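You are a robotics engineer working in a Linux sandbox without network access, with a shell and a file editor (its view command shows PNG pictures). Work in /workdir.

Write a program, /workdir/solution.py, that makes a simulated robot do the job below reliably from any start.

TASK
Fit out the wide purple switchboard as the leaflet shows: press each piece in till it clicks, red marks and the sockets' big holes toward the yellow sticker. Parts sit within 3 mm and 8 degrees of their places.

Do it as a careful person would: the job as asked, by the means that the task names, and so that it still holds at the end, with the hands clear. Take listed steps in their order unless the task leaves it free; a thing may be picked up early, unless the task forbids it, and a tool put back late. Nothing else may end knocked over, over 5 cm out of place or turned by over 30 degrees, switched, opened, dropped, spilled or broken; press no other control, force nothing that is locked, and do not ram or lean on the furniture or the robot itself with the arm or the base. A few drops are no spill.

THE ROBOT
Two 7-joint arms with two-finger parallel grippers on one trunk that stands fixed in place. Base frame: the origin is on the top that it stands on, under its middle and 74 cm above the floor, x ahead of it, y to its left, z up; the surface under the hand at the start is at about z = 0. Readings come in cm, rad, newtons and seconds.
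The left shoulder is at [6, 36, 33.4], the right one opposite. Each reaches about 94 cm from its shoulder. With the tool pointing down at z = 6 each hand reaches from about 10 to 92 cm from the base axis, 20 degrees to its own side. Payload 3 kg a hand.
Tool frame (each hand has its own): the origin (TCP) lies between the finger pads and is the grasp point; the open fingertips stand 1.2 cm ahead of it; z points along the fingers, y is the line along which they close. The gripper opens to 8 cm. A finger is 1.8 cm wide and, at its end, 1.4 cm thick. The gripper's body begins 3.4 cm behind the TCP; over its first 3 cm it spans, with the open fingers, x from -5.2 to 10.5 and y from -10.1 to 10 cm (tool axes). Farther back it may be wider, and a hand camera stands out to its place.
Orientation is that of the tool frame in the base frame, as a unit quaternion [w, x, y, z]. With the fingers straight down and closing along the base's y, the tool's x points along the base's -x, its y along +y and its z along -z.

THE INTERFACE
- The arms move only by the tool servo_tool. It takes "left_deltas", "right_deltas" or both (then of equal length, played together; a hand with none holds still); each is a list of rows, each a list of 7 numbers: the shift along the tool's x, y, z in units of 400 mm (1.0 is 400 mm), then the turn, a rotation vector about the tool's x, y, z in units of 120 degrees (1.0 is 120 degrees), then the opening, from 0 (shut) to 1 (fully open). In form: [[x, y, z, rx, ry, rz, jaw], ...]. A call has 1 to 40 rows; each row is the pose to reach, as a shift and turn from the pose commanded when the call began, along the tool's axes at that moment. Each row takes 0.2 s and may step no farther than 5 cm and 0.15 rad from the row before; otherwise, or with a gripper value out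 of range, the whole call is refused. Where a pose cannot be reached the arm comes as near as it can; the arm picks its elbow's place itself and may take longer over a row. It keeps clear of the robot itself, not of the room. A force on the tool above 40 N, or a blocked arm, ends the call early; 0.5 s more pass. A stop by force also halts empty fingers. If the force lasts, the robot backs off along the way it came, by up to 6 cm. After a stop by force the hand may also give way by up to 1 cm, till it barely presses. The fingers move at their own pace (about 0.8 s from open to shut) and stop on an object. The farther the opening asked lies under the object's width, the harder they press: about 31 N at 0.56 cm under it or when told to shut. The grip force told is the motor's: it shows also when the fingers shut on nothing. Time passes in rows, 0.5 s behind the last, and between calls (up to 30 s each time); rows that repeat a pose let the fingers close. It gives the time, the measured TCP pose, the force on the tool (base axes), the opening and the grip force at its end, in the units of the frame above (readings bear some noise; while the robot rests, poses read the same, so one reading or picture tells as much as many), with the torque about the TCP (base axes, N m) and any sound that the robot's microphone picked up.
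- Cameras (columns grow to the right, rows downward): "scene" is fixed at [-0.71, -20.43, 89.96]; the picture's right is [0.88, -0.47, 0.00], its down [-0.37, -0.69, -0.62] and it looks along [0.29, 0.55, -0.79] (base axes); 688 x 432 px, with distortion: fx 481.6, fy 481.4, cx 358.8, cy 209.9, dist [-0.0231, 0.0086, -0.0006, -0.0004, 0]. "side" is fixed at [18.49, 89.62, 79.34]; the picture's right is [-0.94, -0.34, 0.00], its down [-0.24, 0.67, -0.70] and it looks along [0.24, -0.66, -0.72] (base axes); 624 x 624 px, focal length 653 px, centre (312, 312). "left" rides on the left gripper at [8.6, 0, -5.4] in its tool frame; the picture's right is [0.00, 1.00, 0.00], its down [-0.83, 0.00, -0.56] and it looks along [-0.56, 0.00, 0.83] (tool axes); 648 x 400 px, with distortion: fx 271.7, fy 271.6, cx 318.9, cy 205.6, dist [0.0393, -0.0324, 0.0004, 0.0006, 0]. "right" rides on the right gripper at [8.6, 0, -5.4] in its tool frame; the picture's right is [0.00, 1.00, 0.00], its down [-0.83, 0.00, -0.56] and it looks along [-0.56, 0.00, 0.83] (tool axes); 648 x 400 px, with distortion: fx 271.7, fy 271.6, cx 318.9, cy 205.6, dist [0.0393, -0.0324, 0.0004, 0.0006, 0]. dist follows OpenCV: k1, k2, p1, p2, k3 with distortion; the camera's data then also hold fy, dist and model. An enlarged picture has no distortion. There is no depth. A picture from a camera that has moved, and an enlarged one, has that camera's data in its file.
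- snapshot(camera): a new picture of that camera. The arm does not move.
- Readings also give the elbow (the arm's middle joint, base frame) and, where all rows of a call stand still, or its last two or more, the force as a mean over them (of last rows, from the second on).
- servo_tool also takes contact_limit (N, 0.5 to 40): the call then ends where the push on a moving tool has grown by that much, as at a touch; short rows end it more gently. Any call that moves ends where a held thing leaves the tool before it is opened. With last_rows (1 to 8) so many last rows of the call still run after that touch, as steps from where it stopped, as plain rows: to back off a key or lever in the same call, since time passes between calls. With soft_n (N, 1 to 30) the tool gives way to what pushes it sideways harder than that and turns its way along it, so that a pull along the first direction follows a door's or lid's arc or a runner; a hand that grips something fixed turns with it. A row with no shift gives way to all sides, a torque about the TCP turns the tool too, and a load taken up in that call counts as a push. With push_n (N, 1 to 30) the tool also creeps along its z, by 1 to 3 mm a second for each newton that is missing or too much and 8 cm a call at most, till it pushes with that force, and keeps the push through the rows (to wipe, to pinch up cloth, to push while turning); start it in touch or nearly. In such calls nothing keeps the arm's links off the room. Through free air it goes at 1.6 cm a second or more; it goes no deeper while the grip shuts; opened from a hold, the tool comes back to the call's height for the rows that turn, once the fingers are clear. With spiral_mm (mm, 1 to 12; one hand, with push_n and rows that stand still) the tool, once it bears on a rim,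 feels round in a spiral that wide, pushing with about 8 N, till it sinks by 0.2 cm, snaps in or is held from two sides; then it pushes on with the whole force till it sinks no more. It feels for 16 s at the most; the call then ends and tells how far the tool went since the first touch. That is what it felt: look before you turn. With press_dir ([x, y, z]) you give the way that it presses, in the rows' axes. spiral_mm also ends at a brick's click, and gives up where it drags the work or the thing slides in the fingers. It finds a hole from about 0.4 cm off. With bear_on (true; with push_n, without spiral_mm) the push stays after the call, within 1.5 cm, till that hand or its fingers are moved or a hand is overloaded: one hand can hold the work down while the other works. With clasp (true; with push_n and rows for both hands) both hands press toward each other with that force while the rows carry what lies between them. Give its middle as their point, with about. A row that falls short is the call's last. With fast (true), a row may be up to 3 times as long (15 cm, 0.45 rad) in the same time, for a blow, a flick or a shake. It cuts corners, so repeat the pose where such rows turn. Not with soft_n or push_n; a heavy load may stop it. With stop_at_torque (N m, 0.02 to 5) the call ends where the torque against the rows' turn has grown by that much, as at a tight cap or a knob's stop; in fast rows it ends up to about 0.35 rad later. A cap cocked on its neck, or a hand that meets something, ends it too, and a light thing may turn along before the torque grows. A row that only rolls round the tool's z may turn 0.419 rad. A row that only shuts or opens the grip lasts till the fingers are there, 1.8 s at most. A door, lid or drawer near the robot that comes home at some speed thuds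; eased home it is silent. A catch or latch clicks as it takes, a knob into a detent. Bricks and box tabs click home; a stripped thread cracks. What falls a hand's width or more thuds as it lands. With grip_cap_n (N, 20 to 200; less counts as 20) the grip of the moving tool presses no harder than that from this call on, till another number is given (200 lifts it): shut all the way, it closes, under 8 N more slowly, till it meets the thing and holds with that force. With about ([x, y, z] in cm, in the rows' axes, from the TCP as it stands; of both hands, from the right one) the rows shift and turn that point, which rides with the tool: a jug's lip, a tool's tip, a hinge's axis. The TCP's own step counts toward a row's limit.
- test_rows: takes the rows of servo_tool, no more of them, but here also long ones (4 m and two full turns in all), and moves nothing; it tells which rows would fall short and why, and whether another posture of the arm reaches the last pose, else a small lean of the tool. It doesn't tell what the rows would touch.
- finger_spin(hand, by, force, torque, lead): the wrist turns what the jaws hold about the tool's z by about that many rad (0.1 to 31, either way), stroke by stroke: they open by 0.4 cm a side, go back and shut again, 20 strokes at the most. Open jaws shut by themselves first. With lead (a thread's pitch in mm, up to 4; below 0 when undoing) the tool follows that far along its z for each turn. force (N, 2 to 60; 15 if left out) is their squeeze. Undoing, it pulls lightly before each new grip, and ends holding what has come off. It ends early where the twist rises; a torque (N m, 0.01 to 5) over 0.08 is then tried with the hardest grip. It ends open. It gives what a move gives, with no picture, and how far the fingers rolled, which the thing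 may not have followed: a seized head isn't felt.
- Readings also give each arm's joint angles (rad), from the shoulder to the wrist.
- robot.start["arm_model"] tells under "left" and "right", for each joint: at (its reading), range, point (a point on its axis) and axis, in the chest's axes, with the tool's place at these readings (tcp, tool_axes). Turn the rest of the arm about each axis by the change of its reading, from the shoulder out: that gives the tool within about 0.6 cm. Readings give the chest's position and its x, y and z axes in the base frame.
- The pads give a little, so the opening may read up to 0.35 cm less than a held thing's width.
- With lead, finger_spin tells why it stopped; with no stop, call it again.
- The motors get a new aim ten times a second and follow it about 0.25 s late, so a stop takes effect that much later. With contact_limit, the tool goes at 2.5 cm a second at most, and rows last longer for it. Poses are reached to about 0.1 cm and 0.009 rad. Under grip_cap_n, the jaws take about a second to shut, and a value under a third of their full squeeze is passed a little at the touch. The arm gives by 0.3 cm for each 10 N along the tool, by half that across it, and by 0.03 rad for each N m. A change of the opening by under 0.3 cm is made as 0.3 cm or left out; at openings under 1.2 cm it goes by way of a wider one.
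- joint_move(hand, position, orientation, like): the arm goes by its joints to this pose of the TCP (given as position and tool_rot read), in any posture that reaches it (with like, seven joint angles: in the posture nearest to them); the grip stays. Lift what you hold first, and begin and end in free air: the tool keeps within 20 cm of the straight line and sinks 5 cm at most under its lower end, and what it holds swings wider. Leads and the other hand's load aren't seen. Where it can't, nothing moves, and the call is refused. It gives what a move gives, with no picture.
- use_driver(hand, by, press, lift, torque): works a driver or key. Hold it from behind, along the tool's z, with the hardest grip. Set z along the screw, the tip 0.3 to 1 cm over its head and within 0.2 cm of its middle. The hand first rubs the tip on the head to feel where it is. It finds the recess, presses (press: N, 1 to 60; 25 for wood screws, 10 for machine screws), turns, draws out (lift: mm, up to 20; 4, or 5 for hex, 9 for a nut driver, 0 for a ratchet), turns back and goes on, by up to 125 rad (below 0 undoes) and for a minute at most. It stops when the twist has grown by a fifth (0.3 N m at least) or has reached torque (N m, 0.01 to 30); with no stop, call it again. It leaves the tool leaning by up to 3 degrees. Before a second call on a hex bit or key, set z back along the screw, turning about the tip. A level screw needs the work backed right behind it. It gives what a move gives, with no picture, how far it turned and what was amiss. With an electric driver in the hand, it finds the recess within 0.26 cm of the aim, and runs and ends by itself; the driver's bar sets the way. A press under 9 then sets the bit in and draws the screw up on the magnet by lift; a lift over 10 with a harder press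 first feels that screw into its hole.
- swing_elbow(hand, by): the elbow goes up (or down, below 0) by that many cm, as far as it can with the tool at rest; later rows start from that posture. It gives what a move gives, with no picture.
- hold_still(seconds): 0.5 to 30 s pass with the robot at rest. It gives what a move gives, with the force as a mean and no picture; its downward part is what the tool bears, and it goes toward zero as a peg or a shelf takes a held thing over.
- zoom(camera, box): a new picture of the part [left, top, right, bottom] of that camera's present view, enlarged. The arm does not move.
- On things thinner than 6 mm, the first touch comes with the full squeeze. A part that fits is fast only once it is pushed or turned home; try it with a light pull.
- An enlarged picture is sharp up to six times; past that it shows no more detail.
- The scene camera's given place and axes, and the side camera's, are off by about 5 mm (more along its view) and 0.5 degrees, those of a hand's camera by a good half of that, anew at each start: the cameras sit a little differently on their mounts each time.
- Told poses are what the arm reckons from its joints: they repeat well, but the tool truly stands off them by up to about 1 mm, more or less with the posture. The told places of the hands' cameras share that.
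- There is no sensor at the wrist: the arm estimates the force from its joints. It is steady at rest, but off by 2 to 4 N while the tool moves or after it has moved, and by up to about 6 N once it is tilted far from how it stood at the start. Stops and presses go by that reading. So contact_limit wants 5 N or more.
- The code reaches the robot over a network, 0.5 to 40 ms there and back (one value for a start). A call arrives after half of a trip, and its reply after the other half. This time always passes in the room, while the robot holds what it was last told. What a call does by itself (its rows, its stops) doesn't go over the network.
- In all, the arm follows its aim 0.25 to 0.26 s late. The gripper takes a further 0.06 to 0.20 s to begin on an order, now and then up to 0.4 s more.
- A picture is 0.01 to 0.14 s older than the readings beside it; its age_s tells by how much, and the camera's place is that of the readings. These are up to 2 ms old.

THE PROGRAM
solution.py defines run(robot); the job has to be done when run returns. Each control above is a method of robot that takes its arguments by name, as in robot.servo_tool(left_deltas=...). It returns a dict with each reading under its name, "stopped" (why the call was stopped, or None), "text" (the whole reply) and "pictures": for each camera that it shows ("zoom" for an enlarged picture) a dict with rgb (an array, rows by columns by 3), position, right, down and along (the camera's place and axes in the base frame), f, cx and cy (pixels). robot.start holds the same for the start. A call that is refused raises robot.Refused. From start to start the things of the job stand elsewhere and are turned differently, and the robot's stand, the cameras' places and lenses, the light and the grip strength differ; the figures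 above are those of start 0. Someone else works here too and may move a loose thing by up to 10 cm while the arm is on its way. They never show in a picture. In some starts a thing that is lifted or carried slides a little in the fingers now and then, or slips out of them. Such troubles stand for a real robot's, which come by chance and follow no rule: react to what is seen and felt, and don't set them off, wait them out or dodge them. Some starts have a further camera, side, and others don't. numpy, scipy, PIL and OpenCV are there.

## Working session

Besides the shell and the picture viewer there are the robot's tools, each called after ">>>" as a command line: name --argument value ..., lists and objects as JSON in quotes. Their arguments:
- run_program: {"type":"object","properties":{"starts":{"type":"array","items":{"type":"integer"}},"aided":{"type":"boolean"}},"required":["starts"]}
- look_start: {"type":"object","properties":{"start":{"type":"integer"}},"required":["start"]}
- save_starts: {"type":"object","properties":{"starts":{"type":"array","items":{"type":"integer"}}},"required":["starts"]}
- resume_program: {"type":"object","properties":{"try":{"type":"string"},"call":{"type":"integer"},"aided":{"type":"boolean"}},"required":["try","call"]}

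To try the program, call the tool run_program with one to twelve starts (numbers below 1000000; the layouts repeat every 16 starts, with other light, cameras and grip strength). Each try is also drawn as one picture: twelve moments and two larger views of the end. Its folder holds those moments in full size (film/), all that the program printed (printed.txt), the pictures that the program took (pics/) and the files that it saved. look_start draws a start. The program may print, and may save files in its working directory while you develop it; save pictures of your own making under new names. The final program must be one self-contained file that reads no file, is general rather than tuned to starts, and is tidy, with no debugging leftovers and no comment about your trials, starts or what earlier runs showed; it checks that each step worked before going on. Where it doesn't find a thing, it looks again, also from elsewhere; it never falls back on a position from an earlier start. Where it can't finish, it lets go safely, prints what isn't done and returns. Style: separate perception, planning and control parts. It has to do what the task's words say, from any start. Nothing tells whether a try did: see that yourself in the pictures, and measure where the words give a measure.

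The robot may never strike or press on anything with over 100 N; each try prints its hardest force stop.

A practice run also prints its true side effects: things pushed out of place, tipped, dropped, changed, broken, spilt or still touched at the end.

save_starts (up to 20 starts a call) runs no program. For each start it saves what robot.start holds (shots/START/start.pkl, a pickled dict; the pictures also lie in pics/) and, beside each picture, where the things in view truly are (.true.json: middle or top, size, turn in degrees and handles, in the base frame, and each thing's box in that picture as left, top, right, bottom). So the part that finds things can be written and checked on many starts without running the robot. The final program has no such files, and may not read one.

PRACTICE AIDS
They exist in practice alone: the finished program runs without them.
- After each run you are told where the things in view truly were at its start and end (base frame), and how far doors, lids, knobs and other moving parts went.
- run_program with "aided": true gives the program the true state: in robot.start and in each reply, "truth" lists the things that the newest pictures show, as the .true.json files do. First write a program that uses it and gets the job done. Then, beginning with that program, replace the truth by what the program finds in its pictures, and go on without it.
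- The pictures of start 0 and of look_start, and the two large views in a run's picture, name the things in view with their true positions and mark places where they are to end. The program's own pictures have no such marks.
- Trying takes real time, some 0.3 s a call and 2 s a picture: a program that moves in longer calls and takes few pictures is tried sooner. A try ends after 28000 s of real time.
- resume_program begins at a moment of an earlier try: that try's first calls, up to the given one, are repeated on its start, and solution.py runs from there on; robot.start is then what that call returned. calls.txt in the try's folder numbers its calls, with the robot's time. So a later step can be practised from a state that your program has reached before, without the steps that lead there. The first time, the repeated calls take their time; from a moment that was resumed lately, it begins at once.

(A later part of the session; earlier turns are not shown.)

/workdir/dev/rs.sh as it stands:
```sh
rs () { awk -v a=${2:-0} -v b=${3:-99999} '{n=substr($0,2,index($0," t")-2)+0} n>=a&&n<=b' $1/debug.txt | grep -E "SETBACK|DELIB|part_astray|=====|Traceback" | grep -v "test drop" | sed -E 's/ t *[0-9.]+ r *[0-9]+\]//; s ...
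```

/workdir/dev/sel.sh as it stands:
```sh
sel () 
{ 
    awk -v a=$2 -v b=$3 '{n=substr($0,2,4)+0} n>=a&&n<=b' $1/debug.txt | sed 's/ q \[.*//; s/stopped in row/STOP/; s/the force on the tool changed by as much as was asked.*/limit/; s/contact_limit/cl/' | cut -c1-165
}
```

```bash
cd /workdir; . dev/rs.sh; cd runs; rs 042_start76 | head -120; ls 042_start76 | head
```

```text
[ 271 !! the fingers did not close on the switch
[ 301 ~ switch 3: [64.18 34.15 0.01] y-44.2 t0.6 score 0.14 sup 1.00
[ 306 ~ switch 2: [59.06 37.02 4.27] y-2.0 t104.6 score 0.05 sup 0.32
[ 318 ~ switch 4: [33.74 8.12 6.89] y-34.2 t175.7 score 0.24 sup 0.35
[ 328 ~ switch 4: [34.67 15.14 7.97] y-118.0 t163.1 score 0.25 sup 0.32
[ 342 ~ switch 4: [46.94 18.14 4.1 ] y18.0 t133.3 score 0.17 sup 0.30
[ 351 ~ switch 4: [48.92 18.28 1.55] y0.7 t96.1 score 0.00 sup 0.89
[ 369 ~ switch 4: [27.01 12.14 8.06] y-20.7 t159.5 score 0.30 sup 0.37
[ 378 ~ switch 4: [27.23 12.35 3.43] y86.8 t14.6 score 0.00 sup 1.00
[ 392 ~ switch 3: [34.96 22.32 6.82] y115.6 t177.4 score 0.38 sup 0.48
[ 401 ~ switch 4: [33.67 0.8 6.82] y68.6 t175.4 score 0.35 sup 0.45
[ 416 ~ switch 4: [35.69 9.29 6.87] y131.3 t172.3 score 0.03 sup 0.20
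[ 422 ~ switch 2: [53.13 32.07 4.37] y-123.7 t86.8 score 0.04 sup 0.52
[ 439 ~ switch 4: [33.54 16.54 7.05] y-103.8 t170.7 score 0.16 sup 0.30
[ 447 ~ switch 4: [27.26 11.99 3.55] y-93.4 t1.1 score 0.00 sup 1.00
[ 460 ~ switch 3: [33.22 24.59 8.51] y30.1 t95.8 score 0.38 sup 0.48
[ 470 ~ switch 4: [27.51 14.94 3.34] y-93.4 t21.7 score 0.00 sup 0.93
[ 470 => NONE
[ 470 !! no switch is to be seen where it can be taken
[ 492 ~ switch 3: [64.19 34.15 0.01] y-44.1 t0.6 score 0.14 sup 1.00
[ 497 ~ switch 2: [59.55 40.73 3.39] y-1.8 t122.1 score 0.01 sup 0.24
[ 511 ~ switch 4: [34.36 17.97 7.45] y60.6 t164.7 score 0.23 sup 0.31
[ 520 ~ switch 4: [46.75 27.68 3.34] y-11.5 t127.9 score 0.09 sup 0.24
[ 538 ~ switch 4: [27.29 15. 6.77] y-132.3 t162.3 score 0.15 sup 0.42
[ 548 ~ switch 4: [26.78 8.16 7.18] y-30.6 t163.8 score 0.15 sup 0.29
[ 566 ~ switch 4: [27.46 15.66 6.54] y117.0 t178.1 score 0.03 sup 0.40
[ 575 ~ switch 4: [34.68 15.28 7.95] y-92.8 t162.3 score 0.26 sup 0.33
[ 590 ~ switch 4: [27.75 19.03 6.8 ] y88.9 t166.3 score 0.18 sup 0.37
[ 600 ~ switch 4: [33.65 11.13 7.84] y67.9 t157.2 score 0.28 sup 0.35
[ 616 ~ switch 4: [27.52 15.29 6.59] y-83.9 t178.6 score 0.05 sup 0.33
[ 621 ~ switch 2: [ 18.74 -44.52 2.91] y43.8 t170.5 score 0.33 sup 0.44
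[ 635 ~ switch 4: [36.06 16.54 7.44] y-45.8 t170.5 score 0.27 sup 0.34
[ 644 ~ switch 4: [32.28 2.32 6.76] y143.3 t178.9 score 0.44 sup 0.57
[ 644 => NONE
[ 644 !! no switch is to be seen where it can be taken
[ 667 ~ switch 3: [64.17 34.15 0.02] y-44.3 t0.6 score 0.14 sup 1.00
[ 672 ~ switch 2: [58.6 37.06 3.49] y9.8 t104.5 score 0.07 sup 0.32
[ 681 ~ switch 4: [35.21 17.96 7.83] y115.9 t159.0 score 0.27 sup 0.35
[ 692 ~ switch 4: [33.9 10.93 7.61] y95.6 t160.5 score 0.25 sup 0.33
[ 707 ~ switch 4: [46.98 18.28 3.59] y13.0 t117.4 score 0.29 sup 0.36
[ 720 ~ switch 4: [35.07 39.28 2.34] y-64.2 t83.3 score 0.00 sup 0.18
[ 735 ~ switch 4: [27.53 15.54 3.58] y86.7 t1.4 score 0.00 sup 0.81
[ 744 ~ switch 4: [27.76 19.4 6.42] y9.2 t178.7 score 0.04 sup 0.55
[ 759 ~ switch 3: [35.06 22.28 6.67] y150.2 t177.8 score 0.00 sup 0.44
[ 768 ~ switch 4: [27.14 11.93 6.7 ] y-28.8 t172.8 score 0.01 sup 0.37
[ 783 ~ switch 4: [33.44 16.93 6.64] y-6.0 t173.9 score 0.19 sup 0.48
[ 792 ~ switch 4: [27.21 12.14 3.37] y84.4 t11.1 score 0.00 sup 1.00
[ 803 ~ switch 2: [53.77 39.82 2.18] y93.7 t173.6 score 0.01 sup 0.27
[ 814 ~ switch 4: [27.71 19.27 6.61] y-157.8 t177.7 score 0.04 sup 0.37
[ 829 ~ switch 4: [33.23 16.4 6.7 ] y-39.3 t178.8 score 0.12 sup 0.36
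[ 838 ~ switch 4: [48.25 27.75 0.15] y0.1 t7.8 score 0.00 sup 0.90
[ 838 => NONE
[ 838 !! no switch is to be seen where it can be taken
[ 862 ~ switch 3: [64.26 34.29 2.27] y-10.0 t169.2 score 0.18 sup 0.63
[ 867 ~ switch 2: [60.65 40.62 3.41] y2.7 t122.1 score 0.03 sup 0.25
[ 876 ~ switch 4: [34.37 17.94 7.44] y63.8 t165.0 score 0.23 sup 0.32
[ 889 ~ switch 4: [34.48 11.08 8.05] y133.2 t163.2 score 0.21 sup 0.29
[ 905 ~ switch 4: [49.18 17.82 1.94] y-0.5 t113.8 score 0.00 sup 0.85
[ 914 ~ switch 4: [47.69 6.16 5.7 ] y36.0 t152.5 score 0.25 sup 0.34
[ 935 ~ switch 4: [48.68 27.5 0.17] y0.1 t8.9 score 0.00 sup 0.98
[ 944 ~ switch 4: [46.98 18.23 3.55] y10.7 t117.4 score 0.23 sup 0.33
[ 964 ~ switch 4: [47.29 26.34 4.25] y-168.3 t103.6 score 0.29 sup 0.37
[ 973 ~ switch 4: [48.92 17.39 1.58] y2.0 t95.9 score 0.00 sup 0.95
[ 990 ~ switch 4: [27.85 19.34 6.51] y91.1 t140.9 score 0.03 sup 0.34
[1001 ~ switch 4: [46.63 6.61 2.24] y-0.1 t121.6 score 0.05 sup 0.22
[1020 ~ switch 4: [48.32 3.32 0.1 ] y-179.9 t5.0 score 0.00 sup 0.88
[1029 ~ switch 4: [32.9 16.7 6.93] y-2.4 t168.7 score 0.19 sup 0.29
[1046 ~ switch 4: [27.05 11.79 6.53] y-31.1 t172.5 score 0.00 sup 0.38
[1058 ~ switch 4: [46.98 -3.66 3.48] y0.4 t117.1 score 0.35 sup 0.44
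[1058 => NONE
[1058 !! no switch is to be seen where it can be taken
calls.txt
debug.txt
film
film.png
jumps.pkl
pics
printed.txt
solution.py
views.pkl
z0002.jpg
```

```bash
cd /workdir; wc -l src/*.py; cat src/i_job.py
```

```text
   117 src/a_geometry.py
   328 src/b_shapes.py
    59 src/c_world.py
   190 src/d_edges.py
   475 src/e_find.py
    99 src/f_reach.py
   516 src/g_plan.py
   149 src/h_hand.py
   446 src/i_job.py
  2379 total


# ======================================================================================================
# Control: the job
# ======================================================================================================

VIEWPOINTS = np.array([(32, -6, 52), (32, 42, 52), (43, 18, 50), (43, 54, 50), (43, -18, 50), (22, 14, 50),
                       (22, 58, 52), (22, -16, 52)], float)
CLEARANCE = 0.5       # between a part and the rim while it is lined up
PROBES = ((0, 0), (0, 0), (0.13, 0), (-0.13, 0), (0, 0.13), (0, -0.13), (0.26, 0), (-0.26, 0))
PRESSES = (28, 33, 37)
ATTEMPTS = 10         # setbacks in a row after which the job is given up


class Job:
    def __init__(self, robot):
        self.robot = robot
        self.hands = {name: Hand(robot, name) for name in OTHER}
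        self.world = World()
        self.planner = Planner(robot.start, self.world)
        self.working = "right"
        self.surveys = 0

    def postures(self):
        return {name: hand.posture for name, hand in self.hands.items()}

    # ---- Getting about

    def travel(self, hand, goal, transfer=None):
        """Brings the arm to the posture; transfer is that of the part it holds."""
        held = (transfer.part.kind, transfer.grasp.held) if transfer else ()
        room = self.planner.room(hand.name, self.hands[OTHER[hand.name]].posture, [transfer.part] if transfer else ())
        for refusals in range(5):
            if abs(hand.posture - goal).max() < 0.12:
                return
            paths = room.paths(hand.posture, goal, bulk_of(hand.opening, *held))
            path = next(itertools.islice(paths, refusals, None), None)
            if path is None:
                break
            with contextlib.suppress(self.robot.Refused):
                for posture in path:
                    self.swing(hand, posture, room.chain.forward(posture)[0][0])
                return
        raise Setback(f"the {hand.name} arm finds no free way")

    def swing(self, hand, posture, tool):
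        """One move by the joints. If something stops it, the arm goes back and shuns that spot from then on."""
        came_from = hand.posture, hand.tool
        if not hand.jump(posture, tool):
            if apart(hand.tool, came_from[1])[0] > 20:
                self.world.bumps.append(hand.tool)
            with contextlib.suppress(self.robot.Refused):
                hand.jump(*came_from)
            raise Lost(f"something stopped the {hand.name} arm")

    def take_up_position(self, name, posture, idle):
        self.travel(self.hands[OTHER[name]], idle)
        self.travel(self.hands[name], posture)
        self.working = name
        return self.hands[name]

    def rise(self):
        """Lifts both hands from where they start to above everything on the top."""
        for hand in self.hands.values():
            lifted = raised(hand.tool, 3)
            hand.jaw = FULL_OPENING
            x, y, z = lifted[:3, 3]
            hand.move(lifted, pose((min(x, 48), y, max(z, 42)), lifted[:3, :3]))
            hand.calibrate()

    # ---- Looking

    def look_down_from(self, point):
        """Views of the top and the fingers in them, or None if no hand gets there."""
        viewpoint = self.planner.viewpoint(point, self.postures())
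        if viewpoint is None:
            return None
        hand = self.take_up_position(*viewpoint)
        if hand.jaw < FULL_OPENING:
            hand.set_opening(FULL_OPENING)
        if not hand.calibrated:
            hand.calibrate()
        return hand.look_all_over(), hand.fingers()

    def look_round(self, point):
        """Close views of the point from above and from three sides."""
        inward = unit((WORK_MIDDLE - point) * (1, 1, 0))
        eyes = point + np.array([(0, 23), (6, 24), (0, 32), (12, 27), (12, 38)]) @ [inward, Z]
        viewpoint = first(self.planner.viewpoint(eye, self.postures()) for eye in eyes)
        if viewpoint is None:
            return []
        hand, views = self.take_up_position(*viewpoint), []
        room, middle = self.planner.room(hand.name, viewpoint[2]), hand.tool
        hand.jaw = FULL_OPENING
        for shift in np.array([(0, 0, 0), (-4, 8, 0), (-4, -8, 0), (8, 0, 0)]):
            tool = pose(middle[:3, :3] @ CAMERA[:3, :3] @ rot(2, -np.pi / 2) @ shift) @ middle
            if (room.hand_gap([between(middle, tool, 0.5), tool], bulk_of(FULL_OPENING)) > 1.5
                    and room.best_posture([middle, tool], hand.posture)[1] < np.inf):
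                with contextlib.suppress(Setback):
                    hand.play(hand.way(middle, tool) + [tool])
                views.append(hand.look(point + grid((-5.5, 5.5), (-5.5, 5.5), [0])))
        return views

    def overviews(self):
        """Looks down from one point after another. Once the board and the leaflets are found, it yields
        each time the new views with the things that hide some of them, and all that it has seen."""
        sights, from_afar, told = [], [], 0
        self.surveys += 1
        for point in VIEWPOINTS + 2 * (self.surveys > 1) * rot(2, 2.4 * self.surveys)[:, 0]:
            with contextlib.suppress(Setback):
                sights += filter(None, [self.look_down_from(point)])
                from_afar += [] if told else [self.hands[OTHER[self.working]].look_ahead()]
            if len(sights) > max(told, 1) and (told or self.find_large_things(sights, from_afar)):
                things = self.planner.fixed_things() + self.world.large_things()
                yield [(views, [fingers] + things) for views, fingers in sights[told:]], sights
                told = len(sights)
        if not told:
            raise Lost("the switchboard and its leaflet are not to be seen")

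    def survey(self):
        """Finds the board, the leaflets and the loose parts, from as many points as that takes."""
        world, parts = self.world, []
        for new, sights in self.overviews():
            parts += [part for views, screens in new for part in find_parts(views, screens)]
            world.loose = likeliest(parts, [place.kind for place in world.open_places()])
            world.clutter = find_clutter(sights, self.planner.fixed_things(), world)
            if not world.missing_kinds() and all(part.score > SURE for part in world.loose):
                return

    def search(self):
        """Checks that the things are where they were, and looks for the parts that are not."""
        world, leads, examined = self.world, [], []
        for new, sights in self.overviews():
            if len(new) == len(sights):
                for part in list(world.loose):
                    if part.stray or has_gone(part, new):
                        world.lose(part, part.middle)
                leads = [Part(BLANK, pose(point), 0.45) for point in world.last_seen]
            for views, screens in new if world.missing_kinds() else ():
                leads += find_leads(views, screens + world.small_things(), world)
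            for lead in sorted(leads, key=lambda lead: -lead.score):
                fresh = all(np.linalg.norm((lead.middle - point)[:2]) > 2 for point in examined)
                if world.missing_kinds() and fresh and len(examined) < 2 * len(sights) and lead.score > 0.15:
                    examined.append(lead.middle)
                    self.examine(lead.middle)
            if not world.missing_kinds():
                world.last_seen = []
                return

    def examine(self, point):
        """Looks closely for a missing part near the point, whichever way it lies, and notes it."""
        world, views = self.world, []
        with contextlib.suppress(Setback):
            views = self.look_round(point)
        if len(views) > 1:
            parts = [part_astray(kind, point, views, world) for kind in world.missing_kinds()]
            parts = [part for part in parts if part.score > 0.55 and not is_known(part, world)]
            world.loose += sorted(parts, key=lambda part: part.score)[-1:]

    def find_large_things(self, sights, from_afar):
        fits = [find_board(views, self.world.fitted, [fingers]) for views, fingers in sights]
        board = max(filter(None, fits), key=lambda fit: fit.seen, default=None)
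        leaflets = board and find_leaflets(sights + from_afar, board.frame)
        if leaflets:
            self.world.board, self.world.leaflets = on_the_top(board.frame), leaflets
        return bool(leaflets)

    def review(self, hand, part):
        """Looks closely at the part and what lies round it, and notes where they are."""
        world = self.world
        views = [hand.look(part.kind.bounds(part.frame, 5))]
        screens = [hand.fingers(), *world.large_things()]
        if part.stray:
            seen = stray_again(part, views, screens)
        else:
            seen = part_near(part.kind, part.frame, views, 2, 20 * DEG, screens)
        if seen.kind is not part.kind or seen.score < 0.4 and (part.stray or seen.outline < 0.6):
            world.lose(part, part.middle)
            raise Lost(f"the {part.kind.name} is not where it was")
        part.frame = seen.frame
        for other in world.loose:
            if other is not part and not other.stray and views[0].shows(other.frame[:3, 3]):
                seen = part_near(other.kind, other.frame, views, 1, 0, screens)
                if seen.kind is other.kind and seen.score > LIKELY:
                    other.frame = seen.frame

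    def sight_board(self, view, screens):
        """Finds the board in a view of most of it."""
        for reach, swing in ((1.5, 2 * DEG), (11, 20 * DEG)):
            fit = board_near(on_the_top(self.world.board), self.world.fitted, [view], reach, swing, screens)
            if fit.support > 0.65 and fit.seen > 60:
                self.world.board = fit.frame
                return
        raise Lost("the switchboard is not where it was")

    def track_board(self, view, screens):
        fit = board_tracked(self.world.board, self.world.fitted, view, screens)
        if fit.support < 0.5 or fit.seen < 20:
            raise Lost("the switchboard is not where it was")
        self.world.board = fit.frame

    def sight_held(self, hand, kind, hold, around):
        """How the part sits in the fingers, from a picture that also takes in these points, with that picture."""
        view = hand.look(np.r_[kind.bounds(hand.tool @ hold, 1), around])
        fit = part_in_hand(kind, hold, view, hand.opening)
        if fit.support < 0.45:
            raise Setback(f"the {kind.name} does not sit in the fingers as it should")
        return inverse(hand.tool) @ fit.frame, view, [hand.fingers(), (fit.frame, kind.shape.boxes)]

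    # ---- Moving a part

    def come_in(self, hand, stop, end, limit=GENTLE):
        """Goes from above the stop to the pose end. Tells whether the hand met something."""
        hand.way_out = [stop.hover, stop.above]
        if hand.feel_toward(stop.above, stop.hover, limit=GENTLE, step=0.5):
            raise Lost(f"something is in the way of the {hand.name} hand")
        return hand.feel_toward(end, limit=limit, step=0.3)

    def approach(self, transfer):
        """Goes to above the part. Gives the transfer as it stands after a close look."""
        hand, part = self.take_up_position(transfer.name, transfer.pick.posture, transfer.idle), transfer.part
        self.review(hand, part)
        transfer = self.planner.renewed(transfer, hand.posture)
        if transfer is None:
            raise Setback(f"the {part.kind.name} has to be taken in another way")
        if abs(hand.posture - transfer.pick.posture).max() > 0.6:
            self.travel(hand, transfer.pick.posture)
        return transfer

    def take(self, hand, transfer):
        pick, grasp, part = transfer.pick, transfer.grasp, transfer.part
        hand.set_opening(pick.opening)
        if self.come_in(hand, pick, pick.tool):
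            raise Lost(f"the fingers met something beside the {part.kind.name}")
        if not hand.is_at(pick.tool):
            raise Setback(f"the {hand.name} hand does not reach the {part.kind.name}")
        hand.set_opening(0)
        if not grasp.width - 0.45 < hand.opening < grasp.span + 0.25:
            hand.set_opening(pick.opening)
            raise Lost(f"the fingers did not close on the {part.kind.name}")
        hand.withdraw()

    def set_down(self, hand, transfer):
        """Puts the held part on the top. If it lay astray, a look tells how it has come to rest."""
        drop, part = transfer.drop, transfer.part
        self.travel(hand, drop.posture, transfer)
        self.come_in(hand, drop, raised(drop.tool, -0.1), limit=7)
        if hand.tool[2, 3] > drop.tool[2, 3] + 1:
            self.world.clutter = np.vstack([self.world.clutter, transfer.target[:3, 3]])
            raise Lost("the spot for the part is not bare")
        hand.set_opening(drop.opening)
        hand.withdraw()
        stray, part.frame = part.stray, transfer.target
        if stray:
            self.world.lose(part, part.middle)
            self.examine(part.middle)

    def bring_to_board(self, hand, transfer):
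        """Carries the part to above its place. Gives the transfer for the board as found, and the hold."""
        kind, hold = transfer.part.kind, transfer.grasp.held
        for _ in range(3):
            self.travel(hand, transfer.drop.posture, transfer)
            planned = self.world.board
            hold, view, screens = self.sight_held(hand, kind, hold, carry(planned, grid((-14, 14), (-8, 8), [0])))
            self.sight_board(view, screens)
            if alike(planned, self.world.board, 1.5, 4 * DEG):
                return transfer, hold
            transfer = self.planner.onward(transfer)
            if transfer is None:
                break
        raise Lost("the switchboard has moved")

    def set_in(self, hand, transfer, hold):
        """Lines the part up with its place and lowers it into it."""
        kind = transfer.part.kind

        def tool_for(height, offset=(0, 0)):
            tool = self.world.board @ raised(transfer.target, height) @ inverse(hold)
            return tool @ pose((*offset, 0))

        stop = replace(transfer.drop, hover=tool_for(kind.sink + HOVER))
        if self.come_in(hand, stop, tool_for(kind.sink + CLEARANCE + 0.2)):
            raise Lost(f"the {kind.name} met something above its place")
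        offsets = list(PROBES)
        for _ in range(2 * len(PROBES)):
            hold, view, screens = self.sight_held(hand, kind, hold, self.round_about(transfer.place))
            self.track_board(view, screens)
            lined_up = tool_for(kind.sink + CLEARANCE, offsets[0])
            if not hand.is_at(lined_up, 0.45, 2.5 * DEG):
                hand.feel_toward(lined_up, limit=GENTLE, step=0.3)
                continue
            entry = self.planner.entry_depth(transfer, hold)
            entered = tool_for(kind.sink - entry, offsets.pop(0))
            met = hand.feel_toward(lined_up, lined_up, entered, limit=7, step=0.12)
            if met and hand.tool[2, 3] < tool_for(kind.sink - 0.2)[2, 3]:
                met = hand.feel_toward(entered, limit=14, step=0.08)
            if not met or hand.tool[2, 3] < tool_for(kind.sink - min(entry - 0.1, 0.6))[2, 3]:
                return
            if not offsets:
                break
            hand.move(raised(hand.tool, lined_up[2, 3] - hand.tool[2, 3]))
        raise Setback(f"the {kind.name} does not go into its place")

    def round_about(self, place):
        return carry(self.world.board, grid((-6, 6), (-6, 6), [0]) + (*place.point[:2], 0))

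    def height_in_place(self, hand, transfer):
        """How far above its seat the part stands in its place."""
        kind, seat = transfer.part.kind, self.world.board @ transfer.target
        view = hand.look(self.round_about(transfer.place))
        self.track_board(view, [hand.fingers(), (raised(seat, 0.3), kind.shape.boxes)])
        seat = self.world.board @ transfer.target
        fit = part_in_place(kind, seat, view, [hand.fingers(), *self.world.large_things()])
        if fit.support < 0.45 or not stands_in(kind, seat, fit.frame):
            raise Lost(f"the {kind.name} does not stand in its place")
        error = inverse(seat) @ fit.frame
        return error[2, 3] + max(tilt_of(error) - 3 * DEG, 0) * max(kind.size) / 2

    def press_home(self, hand, transfer):
        """Presses on the part in its place with the fingertips till it clicks. A hand that has brought it at a slant
        tries only once, as it may jam the part, and leaves it to an upright one."""
        kind, turn = transfer.part.kind, inverse(transfer.grasp.held)[:3, :3]
        fingertip = pose((-0.8 * np.sign(transfer.grasp.pitch), 0, TIP))

        def tool_for(height):
            return self.world.board @ transfer.target @ pose(Z * (kind.crown + height), turn) @ inverse(fingertip)

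        height = self.height_in_place(hand, transfer)
        for force in PRESSES:
            hand.set_opening(kind.straddle)
            hand.feel_toward(tool_for(height + 1), tool_for(height + 0.25), limit=GENTLE, step=0.4)
            hand.feel_toward(tool_for(-1.2 - force / 30), limit=force, step=0.08)
            clicked = "snap" in hand.heard or "click" in hand.heard
            hand.jaw = transfer.drop.opening
            hand.move(tool_for(2.3))
            before, height = height, self.height_in_place(hand, transfer)
            if height < 0.06 or clicked and height < min(0.2, before):
                self.world.loose.remove(transfer.part)
                self.world.fitted.append(transfer.place)
                return
            if transfer.pick and transfer.grasp.pitch:
                transfer.part.frame = self.world.board @ raised(transfer.target, height)
                return
        raise Setback(f"the {kind.name} does not click home")

    def fit(self, hand, transfer):
        """Brings the held part to its place, lets it go there and presses it home."""
        transfer, hold = self.bring_to_board(hand, transfer)
        self.set_in(hand, transfer, hold)
        hand.set_opening(transfer.drop.opening)
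        hand.move(raised(hand.tool, 1.8))
        self.press_home(hand, transfer)

    def fit_as_it_stands(self, hand, transfer):
        self.planner.pressed.append(transfer.place)
        self.take_up_position(transfer.name, transfer.drop.posture, transfer.idle)
        hand.set_opening(transfer.drop.opening)
        view = hand.look(carry(self.world.board, grid((-14, 14), (-8, 8), [0])))
        self.sight_board(view, [hand.fingers(), *self.world.small_things()])
        self.come_in(hand, transfer.drop, raised(transfer.drop.tool, 1.5))
        self.press_home(hand, transfer)

    def carry_out(self, transfer):
        hand, stop, touched = self.hands[transfer.name], transfer.pick or transfer.drop, not transfer.pick
        try:
            if transfer.pick:
                transfer, touched = self.approach(transfer), True
                self.take(hand, transfer)
                stop = transfer.drop
                (self.fit if transfer.place else self.set_down)(hand, transfer)
            else:
                self.fit_as_it_stands(hand, transfer)
            hand.withdraw()
        except Setback as setback:
            if not isinstance(setback, Slipped):
                self.planner.failures.append((transfer.name, stop.tool))
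            if touched:
                self.free_hand(hand, transfer)
            raise

    def free_hand(self, hand, transfer):
        """Backs out of whatever the hand was doing and puts down what it holds."""
        for _ in range(3):
            if not hand.holds():
                break
            with contextlib.suppress(Setback):
                hand.withdraw()
                way = self.planner.aside(transfer)
                if way:
                    return self.set_down(hand, way)
        if hand.holds():
            with contextlib.suppress(Setback):
                hand.lower_and_let_go()
        self.world.lose(transfer.part, self.resting_point(hand.tool[:3, 3]))
        with contextlib.suppress(Setback):
            hand.withdraw()

    def resting_point(self, point):
        """Where a part that is let go at the point comes down."""
        aboard = (abs(carry(inverse(self.world.board), point)[:2]) < np.divide(BOARD_SIZE[:2], 2)).all()
        return np.r_[point[:2], 1 + BOARD_SIZE[2] * aboard]

    # ---- The whole

    def do_step(self, step):
        """Fills the places of one step of the leaflet."""
        setbacks, moves, unsure = 0, 0, False
        while places := [place for place in step if place not in self.world.fitted]:
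            fitted = len(self.world.fitted)
            try:
                if unsure or self.world.missing_kinds() and self.world.last_seen:
                    self.search()
                transfer = self.planner.next_transfer(places, self.postures(), self.working)
                if transfer is None:
                    raise Lost(f"no {places[0].kind.name} is to be seen where it can be taken")
                self.carry_out(transfer)
                unsure = False
            except Setback as setback:
                print(f"Setback: {setback}.")
                setbacks, unsure = setbacks + 1, isinstance(setback, Lost)
            setbacks, moves = (0, 0) if len(self.world.fitted) > fitted else (setbacks, moves + 1)
            if setbacks == ATTEMPTS or moves == 3 * ATTEMPTS:
                raise Setback(f"the {places[0].kind.name} cannot be brought to its place")

    def do(self):
        self.rise()
        self.survey()
        for step in LEAFLET_STEPS:
            self.do_step(step)

    def clear_hands(self):
        for name, hand in self.hands.items():
            with contextlib.suppress(Setback):
                hand.withdraw()
                self.travel(hand, self.planner.idle_posture(name))


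def run(robot):
    job = Job(robot)
    try:
        job.do()
    except (Setback, robot.Refused) as trouble:
        print(f"Stopping: {trouble}.")
    job.clear_hands()
    missing = [place.kind.name for place in job.world.open_places()]
    print("Not fitted: " + ", ".join(missing) + "." if missing else "All parts are fitted.")
```

```bash
cd /workdir; . dev/rs.sh; . dev/sel.sh; cd runs; sel 042_start76 200 306 | cut -c1-220 | head -90; cat 042_start76/printed.txt | head -40
```

```text
[ 200 t 374.3 r  430]       servo r 6  [14.65  6.11 14.03] F [ 0.2  0.2 -0.4] o 5.7  
[ 201 t 375.2 r  431]       joint r 0  [17.94  6.77 14.38] F [ 0.6 -1.4 -0.3] o 5.7  
[ 202 t 377.1 r  432]       joint r 0  [30.74 16.22 18.56] F [-0.5 -0.6 -3.3] o 5.7  
[ 203 t 379.5 r  435]       joint r 0  [27.18 11.84 14.  ] F [ 0.6 -0.2 -1.2] o 5.7  
[ 204 t 379.5 r  435] part_in_hand [27.15 11.73 11.9 ] y-93.7 t0.3 sup 0.90 n 59 (0.1s)
[ 204 t 379.5 r  435] sight_held hold [ 0.09 -0.    2.05] moved [ 0.09 -0.    0.05] turn [-0.4  -0.1   0.16] (0.1s)
[ 204 t 379.5 r  436] board_near [31.17 11.64  4.93] y-93.9 t0.5 sup 0.98 n 410 (0.2s)
[ 205 t 382.2 r  438]       servo r 9 {'cl': 12} [27.23 12.01  9.99] F [ 0.8 -0.4 -0.1] o 5.7  
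[ 206 t 384.3 r  440]       servo r 8 {'cl': 12} [27.18 11.94  7.77] F [ 0.1 -0.7  0. ] o 5.7  
[ 207 t 384.3 r  441] part_in_hand [27.11 11.81  5.66] y-94.1 t0.4 sup 0.91 n 59 (0.1s)
[ 207 t 384.3 r  441] sight_held hold [ 0.1  -0.    2.05] moved [ 0.  0. -0.] turn [-0.08  0.45 -0.06] (0.1s)
[ 207 t 384.3 r  441] board_tracked [31.17 11.61  4.93] y-93.7 t0.5 sup 0.91 n 119 (0.0s)
[ 208 t 387.2 r  443]       servo r 11 {'cl': 7} [27.27 12.04  6.67] F [ 0.  -1.5  0.3] o 5.7  
[ 209 t 388.2 r  444]       servo r 1  [27.27 12.04  6.67] F [ 0.3 -1.   0.5] o 6.37  
[ 210 t 389.1 r  444]       servo r 2  [27.26 12.02  8.44] F [ 1.3 -0.9 -2.2] o 6.37  
[ 211 t 389.1 r  445] board_tracked [31.19 11.61  4.95] y-93.8 t0.4 sup 0.91 n 156 (0.0s)
[ 211 t 389.1 r  445] part_in_place [27.19 11.89  3.73] y-93.5 t0.5 sup 1.00 n 62 (0.1s)
[ 211 t 389.1 r  445] height_in_place switch 0.113 (0.1s)
[ 212 t 390.5 r  446]       servo r 1  [27.26 12.02  8.43] F [ 1.2 -0.9 -2.2] o 3.39  
[ 213 t 391.8 r  447]       servo r 4 {'cl': 12} [27.19 11.89  7.  ] F [ 0.8 -0.7  0.9] o 3.39  
[ 214 t 396.2 r  450]       servo r 32 {'cl': 28} [27.2  11.94  6.62] F [ 0.  -1.2  2.1] o 3.39 STOP 19 (right hand): limit
[ 215 t 397.6 r  451]       servo r 2  [27.22 11.79  8.92] F [ 1.1 -0.9 -1.5] o 6.37  
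[ 216 t 397.6 r  452] board_tracked [31.18 11.62  4.97] y-93.8 t0.4 sup 0.92 n 152 (0.0s)
[ 216 t 397.6 r  452] part_in_place [27.17 11.91  3.63] y-93.7 t0.3 sup 1.00 n 40 (0.1s)
[ 216 t 397.6 r  452] height_in_place switch -0.005 (0.1s)
[ 217 t 399.1 r  453]       servo r 4  [27.22 11.9  13.99] F [ 0.4 -1.6 -0.9] o 6.37  
[ 217 t 399.1 r  457] next_transfer =========== switch (3.6, -4, -1.35) right from [24.44 35.58 -0.  ] y59.5 t0.0 cost 2.3 grasp 0.0 w 2.7 p0 r0 o0.0 sh0.0 STAGE [ 3
[ 218 t 404.6 r  460]       joint l 0  [42.38 36.12 76.04] F [0.8 1.4 0. ] o 3.71  
[ 219 t 406.2 r  461]       joint r 0  [23.96 19.26 14.18] F [ 1.2 -1.9 -1.2] o 6.37  
[ 220 t 407.9 r  462]       joint r 0  [35.63 25.56 15.96] F [ 1.3 -0.6 -0.7] o 6.37  
[ 221 t 409.0 r  463]       joint r 0  [25.86 29.71 14.01] F [ 2.3 -2.  -0.6] o 6.37  
[ 222 t 409.0 r  464] review switch [24.01 35.61 -0.  ] y59.7 t0.0 (0.1s)
[ 223 t 410.3 r  464]       servo r 1  [25.88 29.74 14.01] F [ 2.6 -1.   0.2] o 3.87  
[ 224 t 415.5 r  467]       servo r 23 {'cl': 12} [23.98 35.65  5.01] F [ 0.8 -2.1  1.5] o 3.87  
[ 225 t 418.2 r  468]       servo r 11 {'cl': 12} [24.06 35.59  1.99] F [ 1.9 -0.9 -0.7] o 3.87  
[ 226 t 419.6 r  469]       servo r 1  [24.07 35.59  1.98] F [ 1.8 -0.8 -0.4] o 2.59  
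[ 227 t 421.5 r  470]       servo r 7  [25.52 29.78 14.  ] F [ 1.2  0.2 -1.3] o 2.59  
[ 228 t 422.8 r  471]       joint r 0  [35.08 23.6  15.91] F [ 1.5 -0.1 -0.7] o 2.59  
[ 229 t 424.9 r  473]       joint r 0  [42.31  4.74 17.67] F [ 0.5 -1.7 -0.1] o 2.59  
[ 230 t 426.5 r  475]       joint r 0  [ 38.98 -12.03  13.97] F [ 1.4 -0.1  0.5] o 2.59  
[ 231 t 431.1 r  479]       servo r 20 {'cl': 12} [ 39.03 -11.95   5.  ] F [-0.9 -2.1 -0.2] o 2.59  
[ 232 t 434.1 r  482]       servo r 11 {'cl': 7} [ 38.96 -12.03   2.01] F [ 0.5 -1.2  1.7] o 2.59 STOP 11 (right hand): limit
[ 233 t 435.2 r  483]       servo r 1  [ 38.96 -12.04   2.01] F [ 0.6 -1.2  1.1] o 3.68  
[ 234 t 437.0 r  484]       servo r 6  [ 38.99 -12.04  14.01] F [ 0.7 -0.9 -2.3] o 3.68  
[ 234 t 437.0 r  484] next_transfer =========== switch (3.6, -4, -1.35) right from [ 39. -12.   0.] y-93.8 t0.0 cost 3.0 grasp 0.0 w 5.8 p0 r0 o0.0 sh0.0 direct (0.1
[ 235 t 439.9 r  485]       joint l 0  [45.35 41.7  72.85] F [ 1.7 -0.1  0.3] o 3.71  
[ 236 t 442.8 r  486]       joint r 0  [ 38.97 -12.    14.02] F [ 0.5 -1.2  0.2] o 3.68  
[ 237 t 442.8 r  487] review switch [ 38.8  -12.04  -0.  ] y-93.9 t0.0 (0.2s)
[ 238 t 445.7 r  489]       joint r 0  [ 38.79 -12.03  13.96] F [ 1.1 -1.   1.3] o 3.68  
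[ 239 t 446.9 r  490]       servo r 1  [ 38.8  -12.03  14.01] F [ 1.2 -0.6 -0.1] o 6.98  
[ 240 t 451.4 r  493]       servo r 20 {'cl': 12} [ 38.77 -12.09   4.94] F [ 0.7 -0.9  0.9] o 6.98  
[ 241 t 453.9 r  494]       servo r 10 {'cl': 12} [ 38.78 -11.98   2.04] F [ 0.6 -0.8 -0.1] o 6.98  
[ 242 t 455.4 r  496]       servo r 1  [ 38.81 -12.02   2.04] F [-0.3 -0.8 -0.7] o 5.7  
[ 243 t 457.2 r  497]       servo r 6  [ 38.71 -12.03  14.03] F [ 1.5 -0.6 -1.2] o 5.7  
[ 244 t 458.9 r  499]       joint r 0  [26.87  8.34 13.98] F [ 1.4 -2.6  0.1] o 5.7  
[ 245 t 458.9 r  499] part_in_hand [26.84  8.43 12.11] y-93.4 t3.1 sup 0.73 n 55 (0.1s)
[ 245 t 458.9 r  499] sight_held hold [-0.14  0.    1.83] moved [-0.14  0.   -0.17] turn [ 0.35 -2.76 -0.4 ] (0.1s)
[ 245 t 458.9 r  500] board_near [31.17 11.64  4.98] y-93.9 t0.5 sup 0.97 n 370 (0.2s)
[ 246 t 461.7 r  502]       servo r 10 {'cl': 12} [27.09  8.23  9.86] F [ 0.8 -0.8  0.3] o 5.7  
[ 247 t 463.9 r  503]       servo r 8 {'cl': 12} [26.95  8.29  7.53] F [ 0.3 -0.8  0.1] o 5.7  
[ 248 t 463.9 r  504] part_in_hand [26.88  8.13  5.42] y-93.2 t2.2 sup 0.81 n 52 (0.1s)
[ 248 t 463.9 r  504] sight_held hold [ 0.05 -0.02  2.09] moved [ 0.2  -0.02  0.26] turn [-0.07  2.74 -0.63] (0.1s)
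[ 248 t 463.9 r  504] board_tracked [31.17 11.65  4.99] y-93.8 t0.5 sup 0.90 n 122 (0.0s)
[ 249 t 464.8 r  505]       servo r 1 {'cl': 12} [27.06  8.35  7.62] F [ 0.3 -2.1 -0.2] o 5.7  
[ 250 t 464.8 r  505] part_in_hand [26.99  8.32  5.48] y-94.0 t0.4 sup 0.92 n 59 (0.0s)
[ 250 t 464.8 r  505] sight_held hold [ 0.05 -0.03  2.11] moved [-0.01 -0.01  0.01] turn [-0.14  0.44  0.09] (0.1s)
[ 250 t 464.8 r  506] board_tracked [31.18 11.66  4.97] y-93.7 t0.5 sup 0.89 n 122 (0.0s)
[ 251 t 467.4 r  508]       servo r 10 {'cl': 7} [26.91  8.4   6.67] F [1.6 0.6 0.3] o 5.7  
[ 252 t 468.4 r  509]       servo r 1  [26.91  8.39  6.67] F [ 0.9 -0.5  0.1] o 6.4  
[ 253 t 469.3 r  510]       servo r 2  [26.9   8.37  8.36] F [ 0.9  0.  -1.2] o 6.4  
[ 254 t 469.3 r  510] board_tracked [31.23 11.65  4.99] y-93.7 t0.5 sup 0.97 n 150 (0.0s)
[ 254 t 469.3 r  510] part_in_place [26.99  8.33  3.75] y-93.0 t0.4 sup 1.00 n 62 (0.1s)
[ 254 t 469.3 r  510] height_in_place switch 0.126 (0.1s)
[ 255 t 470.6 r  511]       servo r 1  [26.88  8.34  8.46] F [ 0.9  0.2 -0.8] o 3.39  
[ 256 t 472.0 r  512]       servo r 4 {'cl': 12} [27.06  8.3   6.94] F [ 1.5 -1.6  1.3] o 3.39  
[ 257 t 476.4 r  516]       servo r 31 {'cl': 28} [27.06  8.36  6.64] F [-0.3 -0.9  2.1] o 3.39 STOP 20 (right hand): limit
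[ 258 t 477.4 r  517]       servo r 2  [27.   8.2  8.9] F [ 0.6  0.1 -0.5] o 6.37  
[ 259 t 477.4 r  517] board_tracked [31.22 11.65  4.96] y-93.8 t0.5 sup 0.93 n 137 (0.0s)
[ 259 t 477.4 r  517] part_in_place [26.98  8.34  3.59] y-93.1 t0.4 sup 1.00 n 40 (0.1s)
[ 259 t 477.4 r  517] height_in_place switch 0.002 (0.1s)
[ 260 t 478.9 r  518]       servo r 4  [27.05  8.33 14.03] F [ 2.2 -0.4 -1.6] o 6.37  
[ 260 t 478.9 r  522] next_transfer =========== switch (7.2, -4, -1.35) left from [58.18 36.61 -0.  ] y-51.8 t0.0 cost 3.8 grasp 2.2 w 5.8 p45 r0 o0.0 sh0.4 STAGE [ 
[ 261 t 483.7 r  525]       joint r 0  [38.23  7.42 24.37] F [ 0.7 -0.3 -1.4] o 6.37  
[ 262 t 486.4 r  526]       joint r 0  [ 46.18 -42.18  71.99] F [ 0.8 -1.4  0. ] o 6.37  
[ 263 t 489.2 r  529]       joint l 0  [45.87 50.8  47.81] F [0.  0.4 2. ] o 3.71  
[ 264 t 491.8 r  530]       joint l 0  [53.4  48.54 13.53] F [ 1.4 -0.1  1.4] o 3.71  
[ 265 t 493.4 r  531]       joint l 0  [56.5  38.77 14.  ] F [ 1.9 -0.2 -0.8] o 3.71  
[ 266 t 493.4 r  532] review switch [57.85 36.65  0.  ] y-51.3 t0.0 (0.1s)
[ 267 t 494.7 r  532]       servo l 1  [56.52 38.78 14.  ] F [ 1.1 -1.1  0.2] o 7.01  
[ 268 t 499.5 r  535]       servo l 21 {'cl': 12} [56.07 38.78  4.22] F [ 1.  -0.4 -0.2] o 7.01  
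Stopping: test time is up.
Not fitted: switch, blank, neon indicator, knob, fuse.
```

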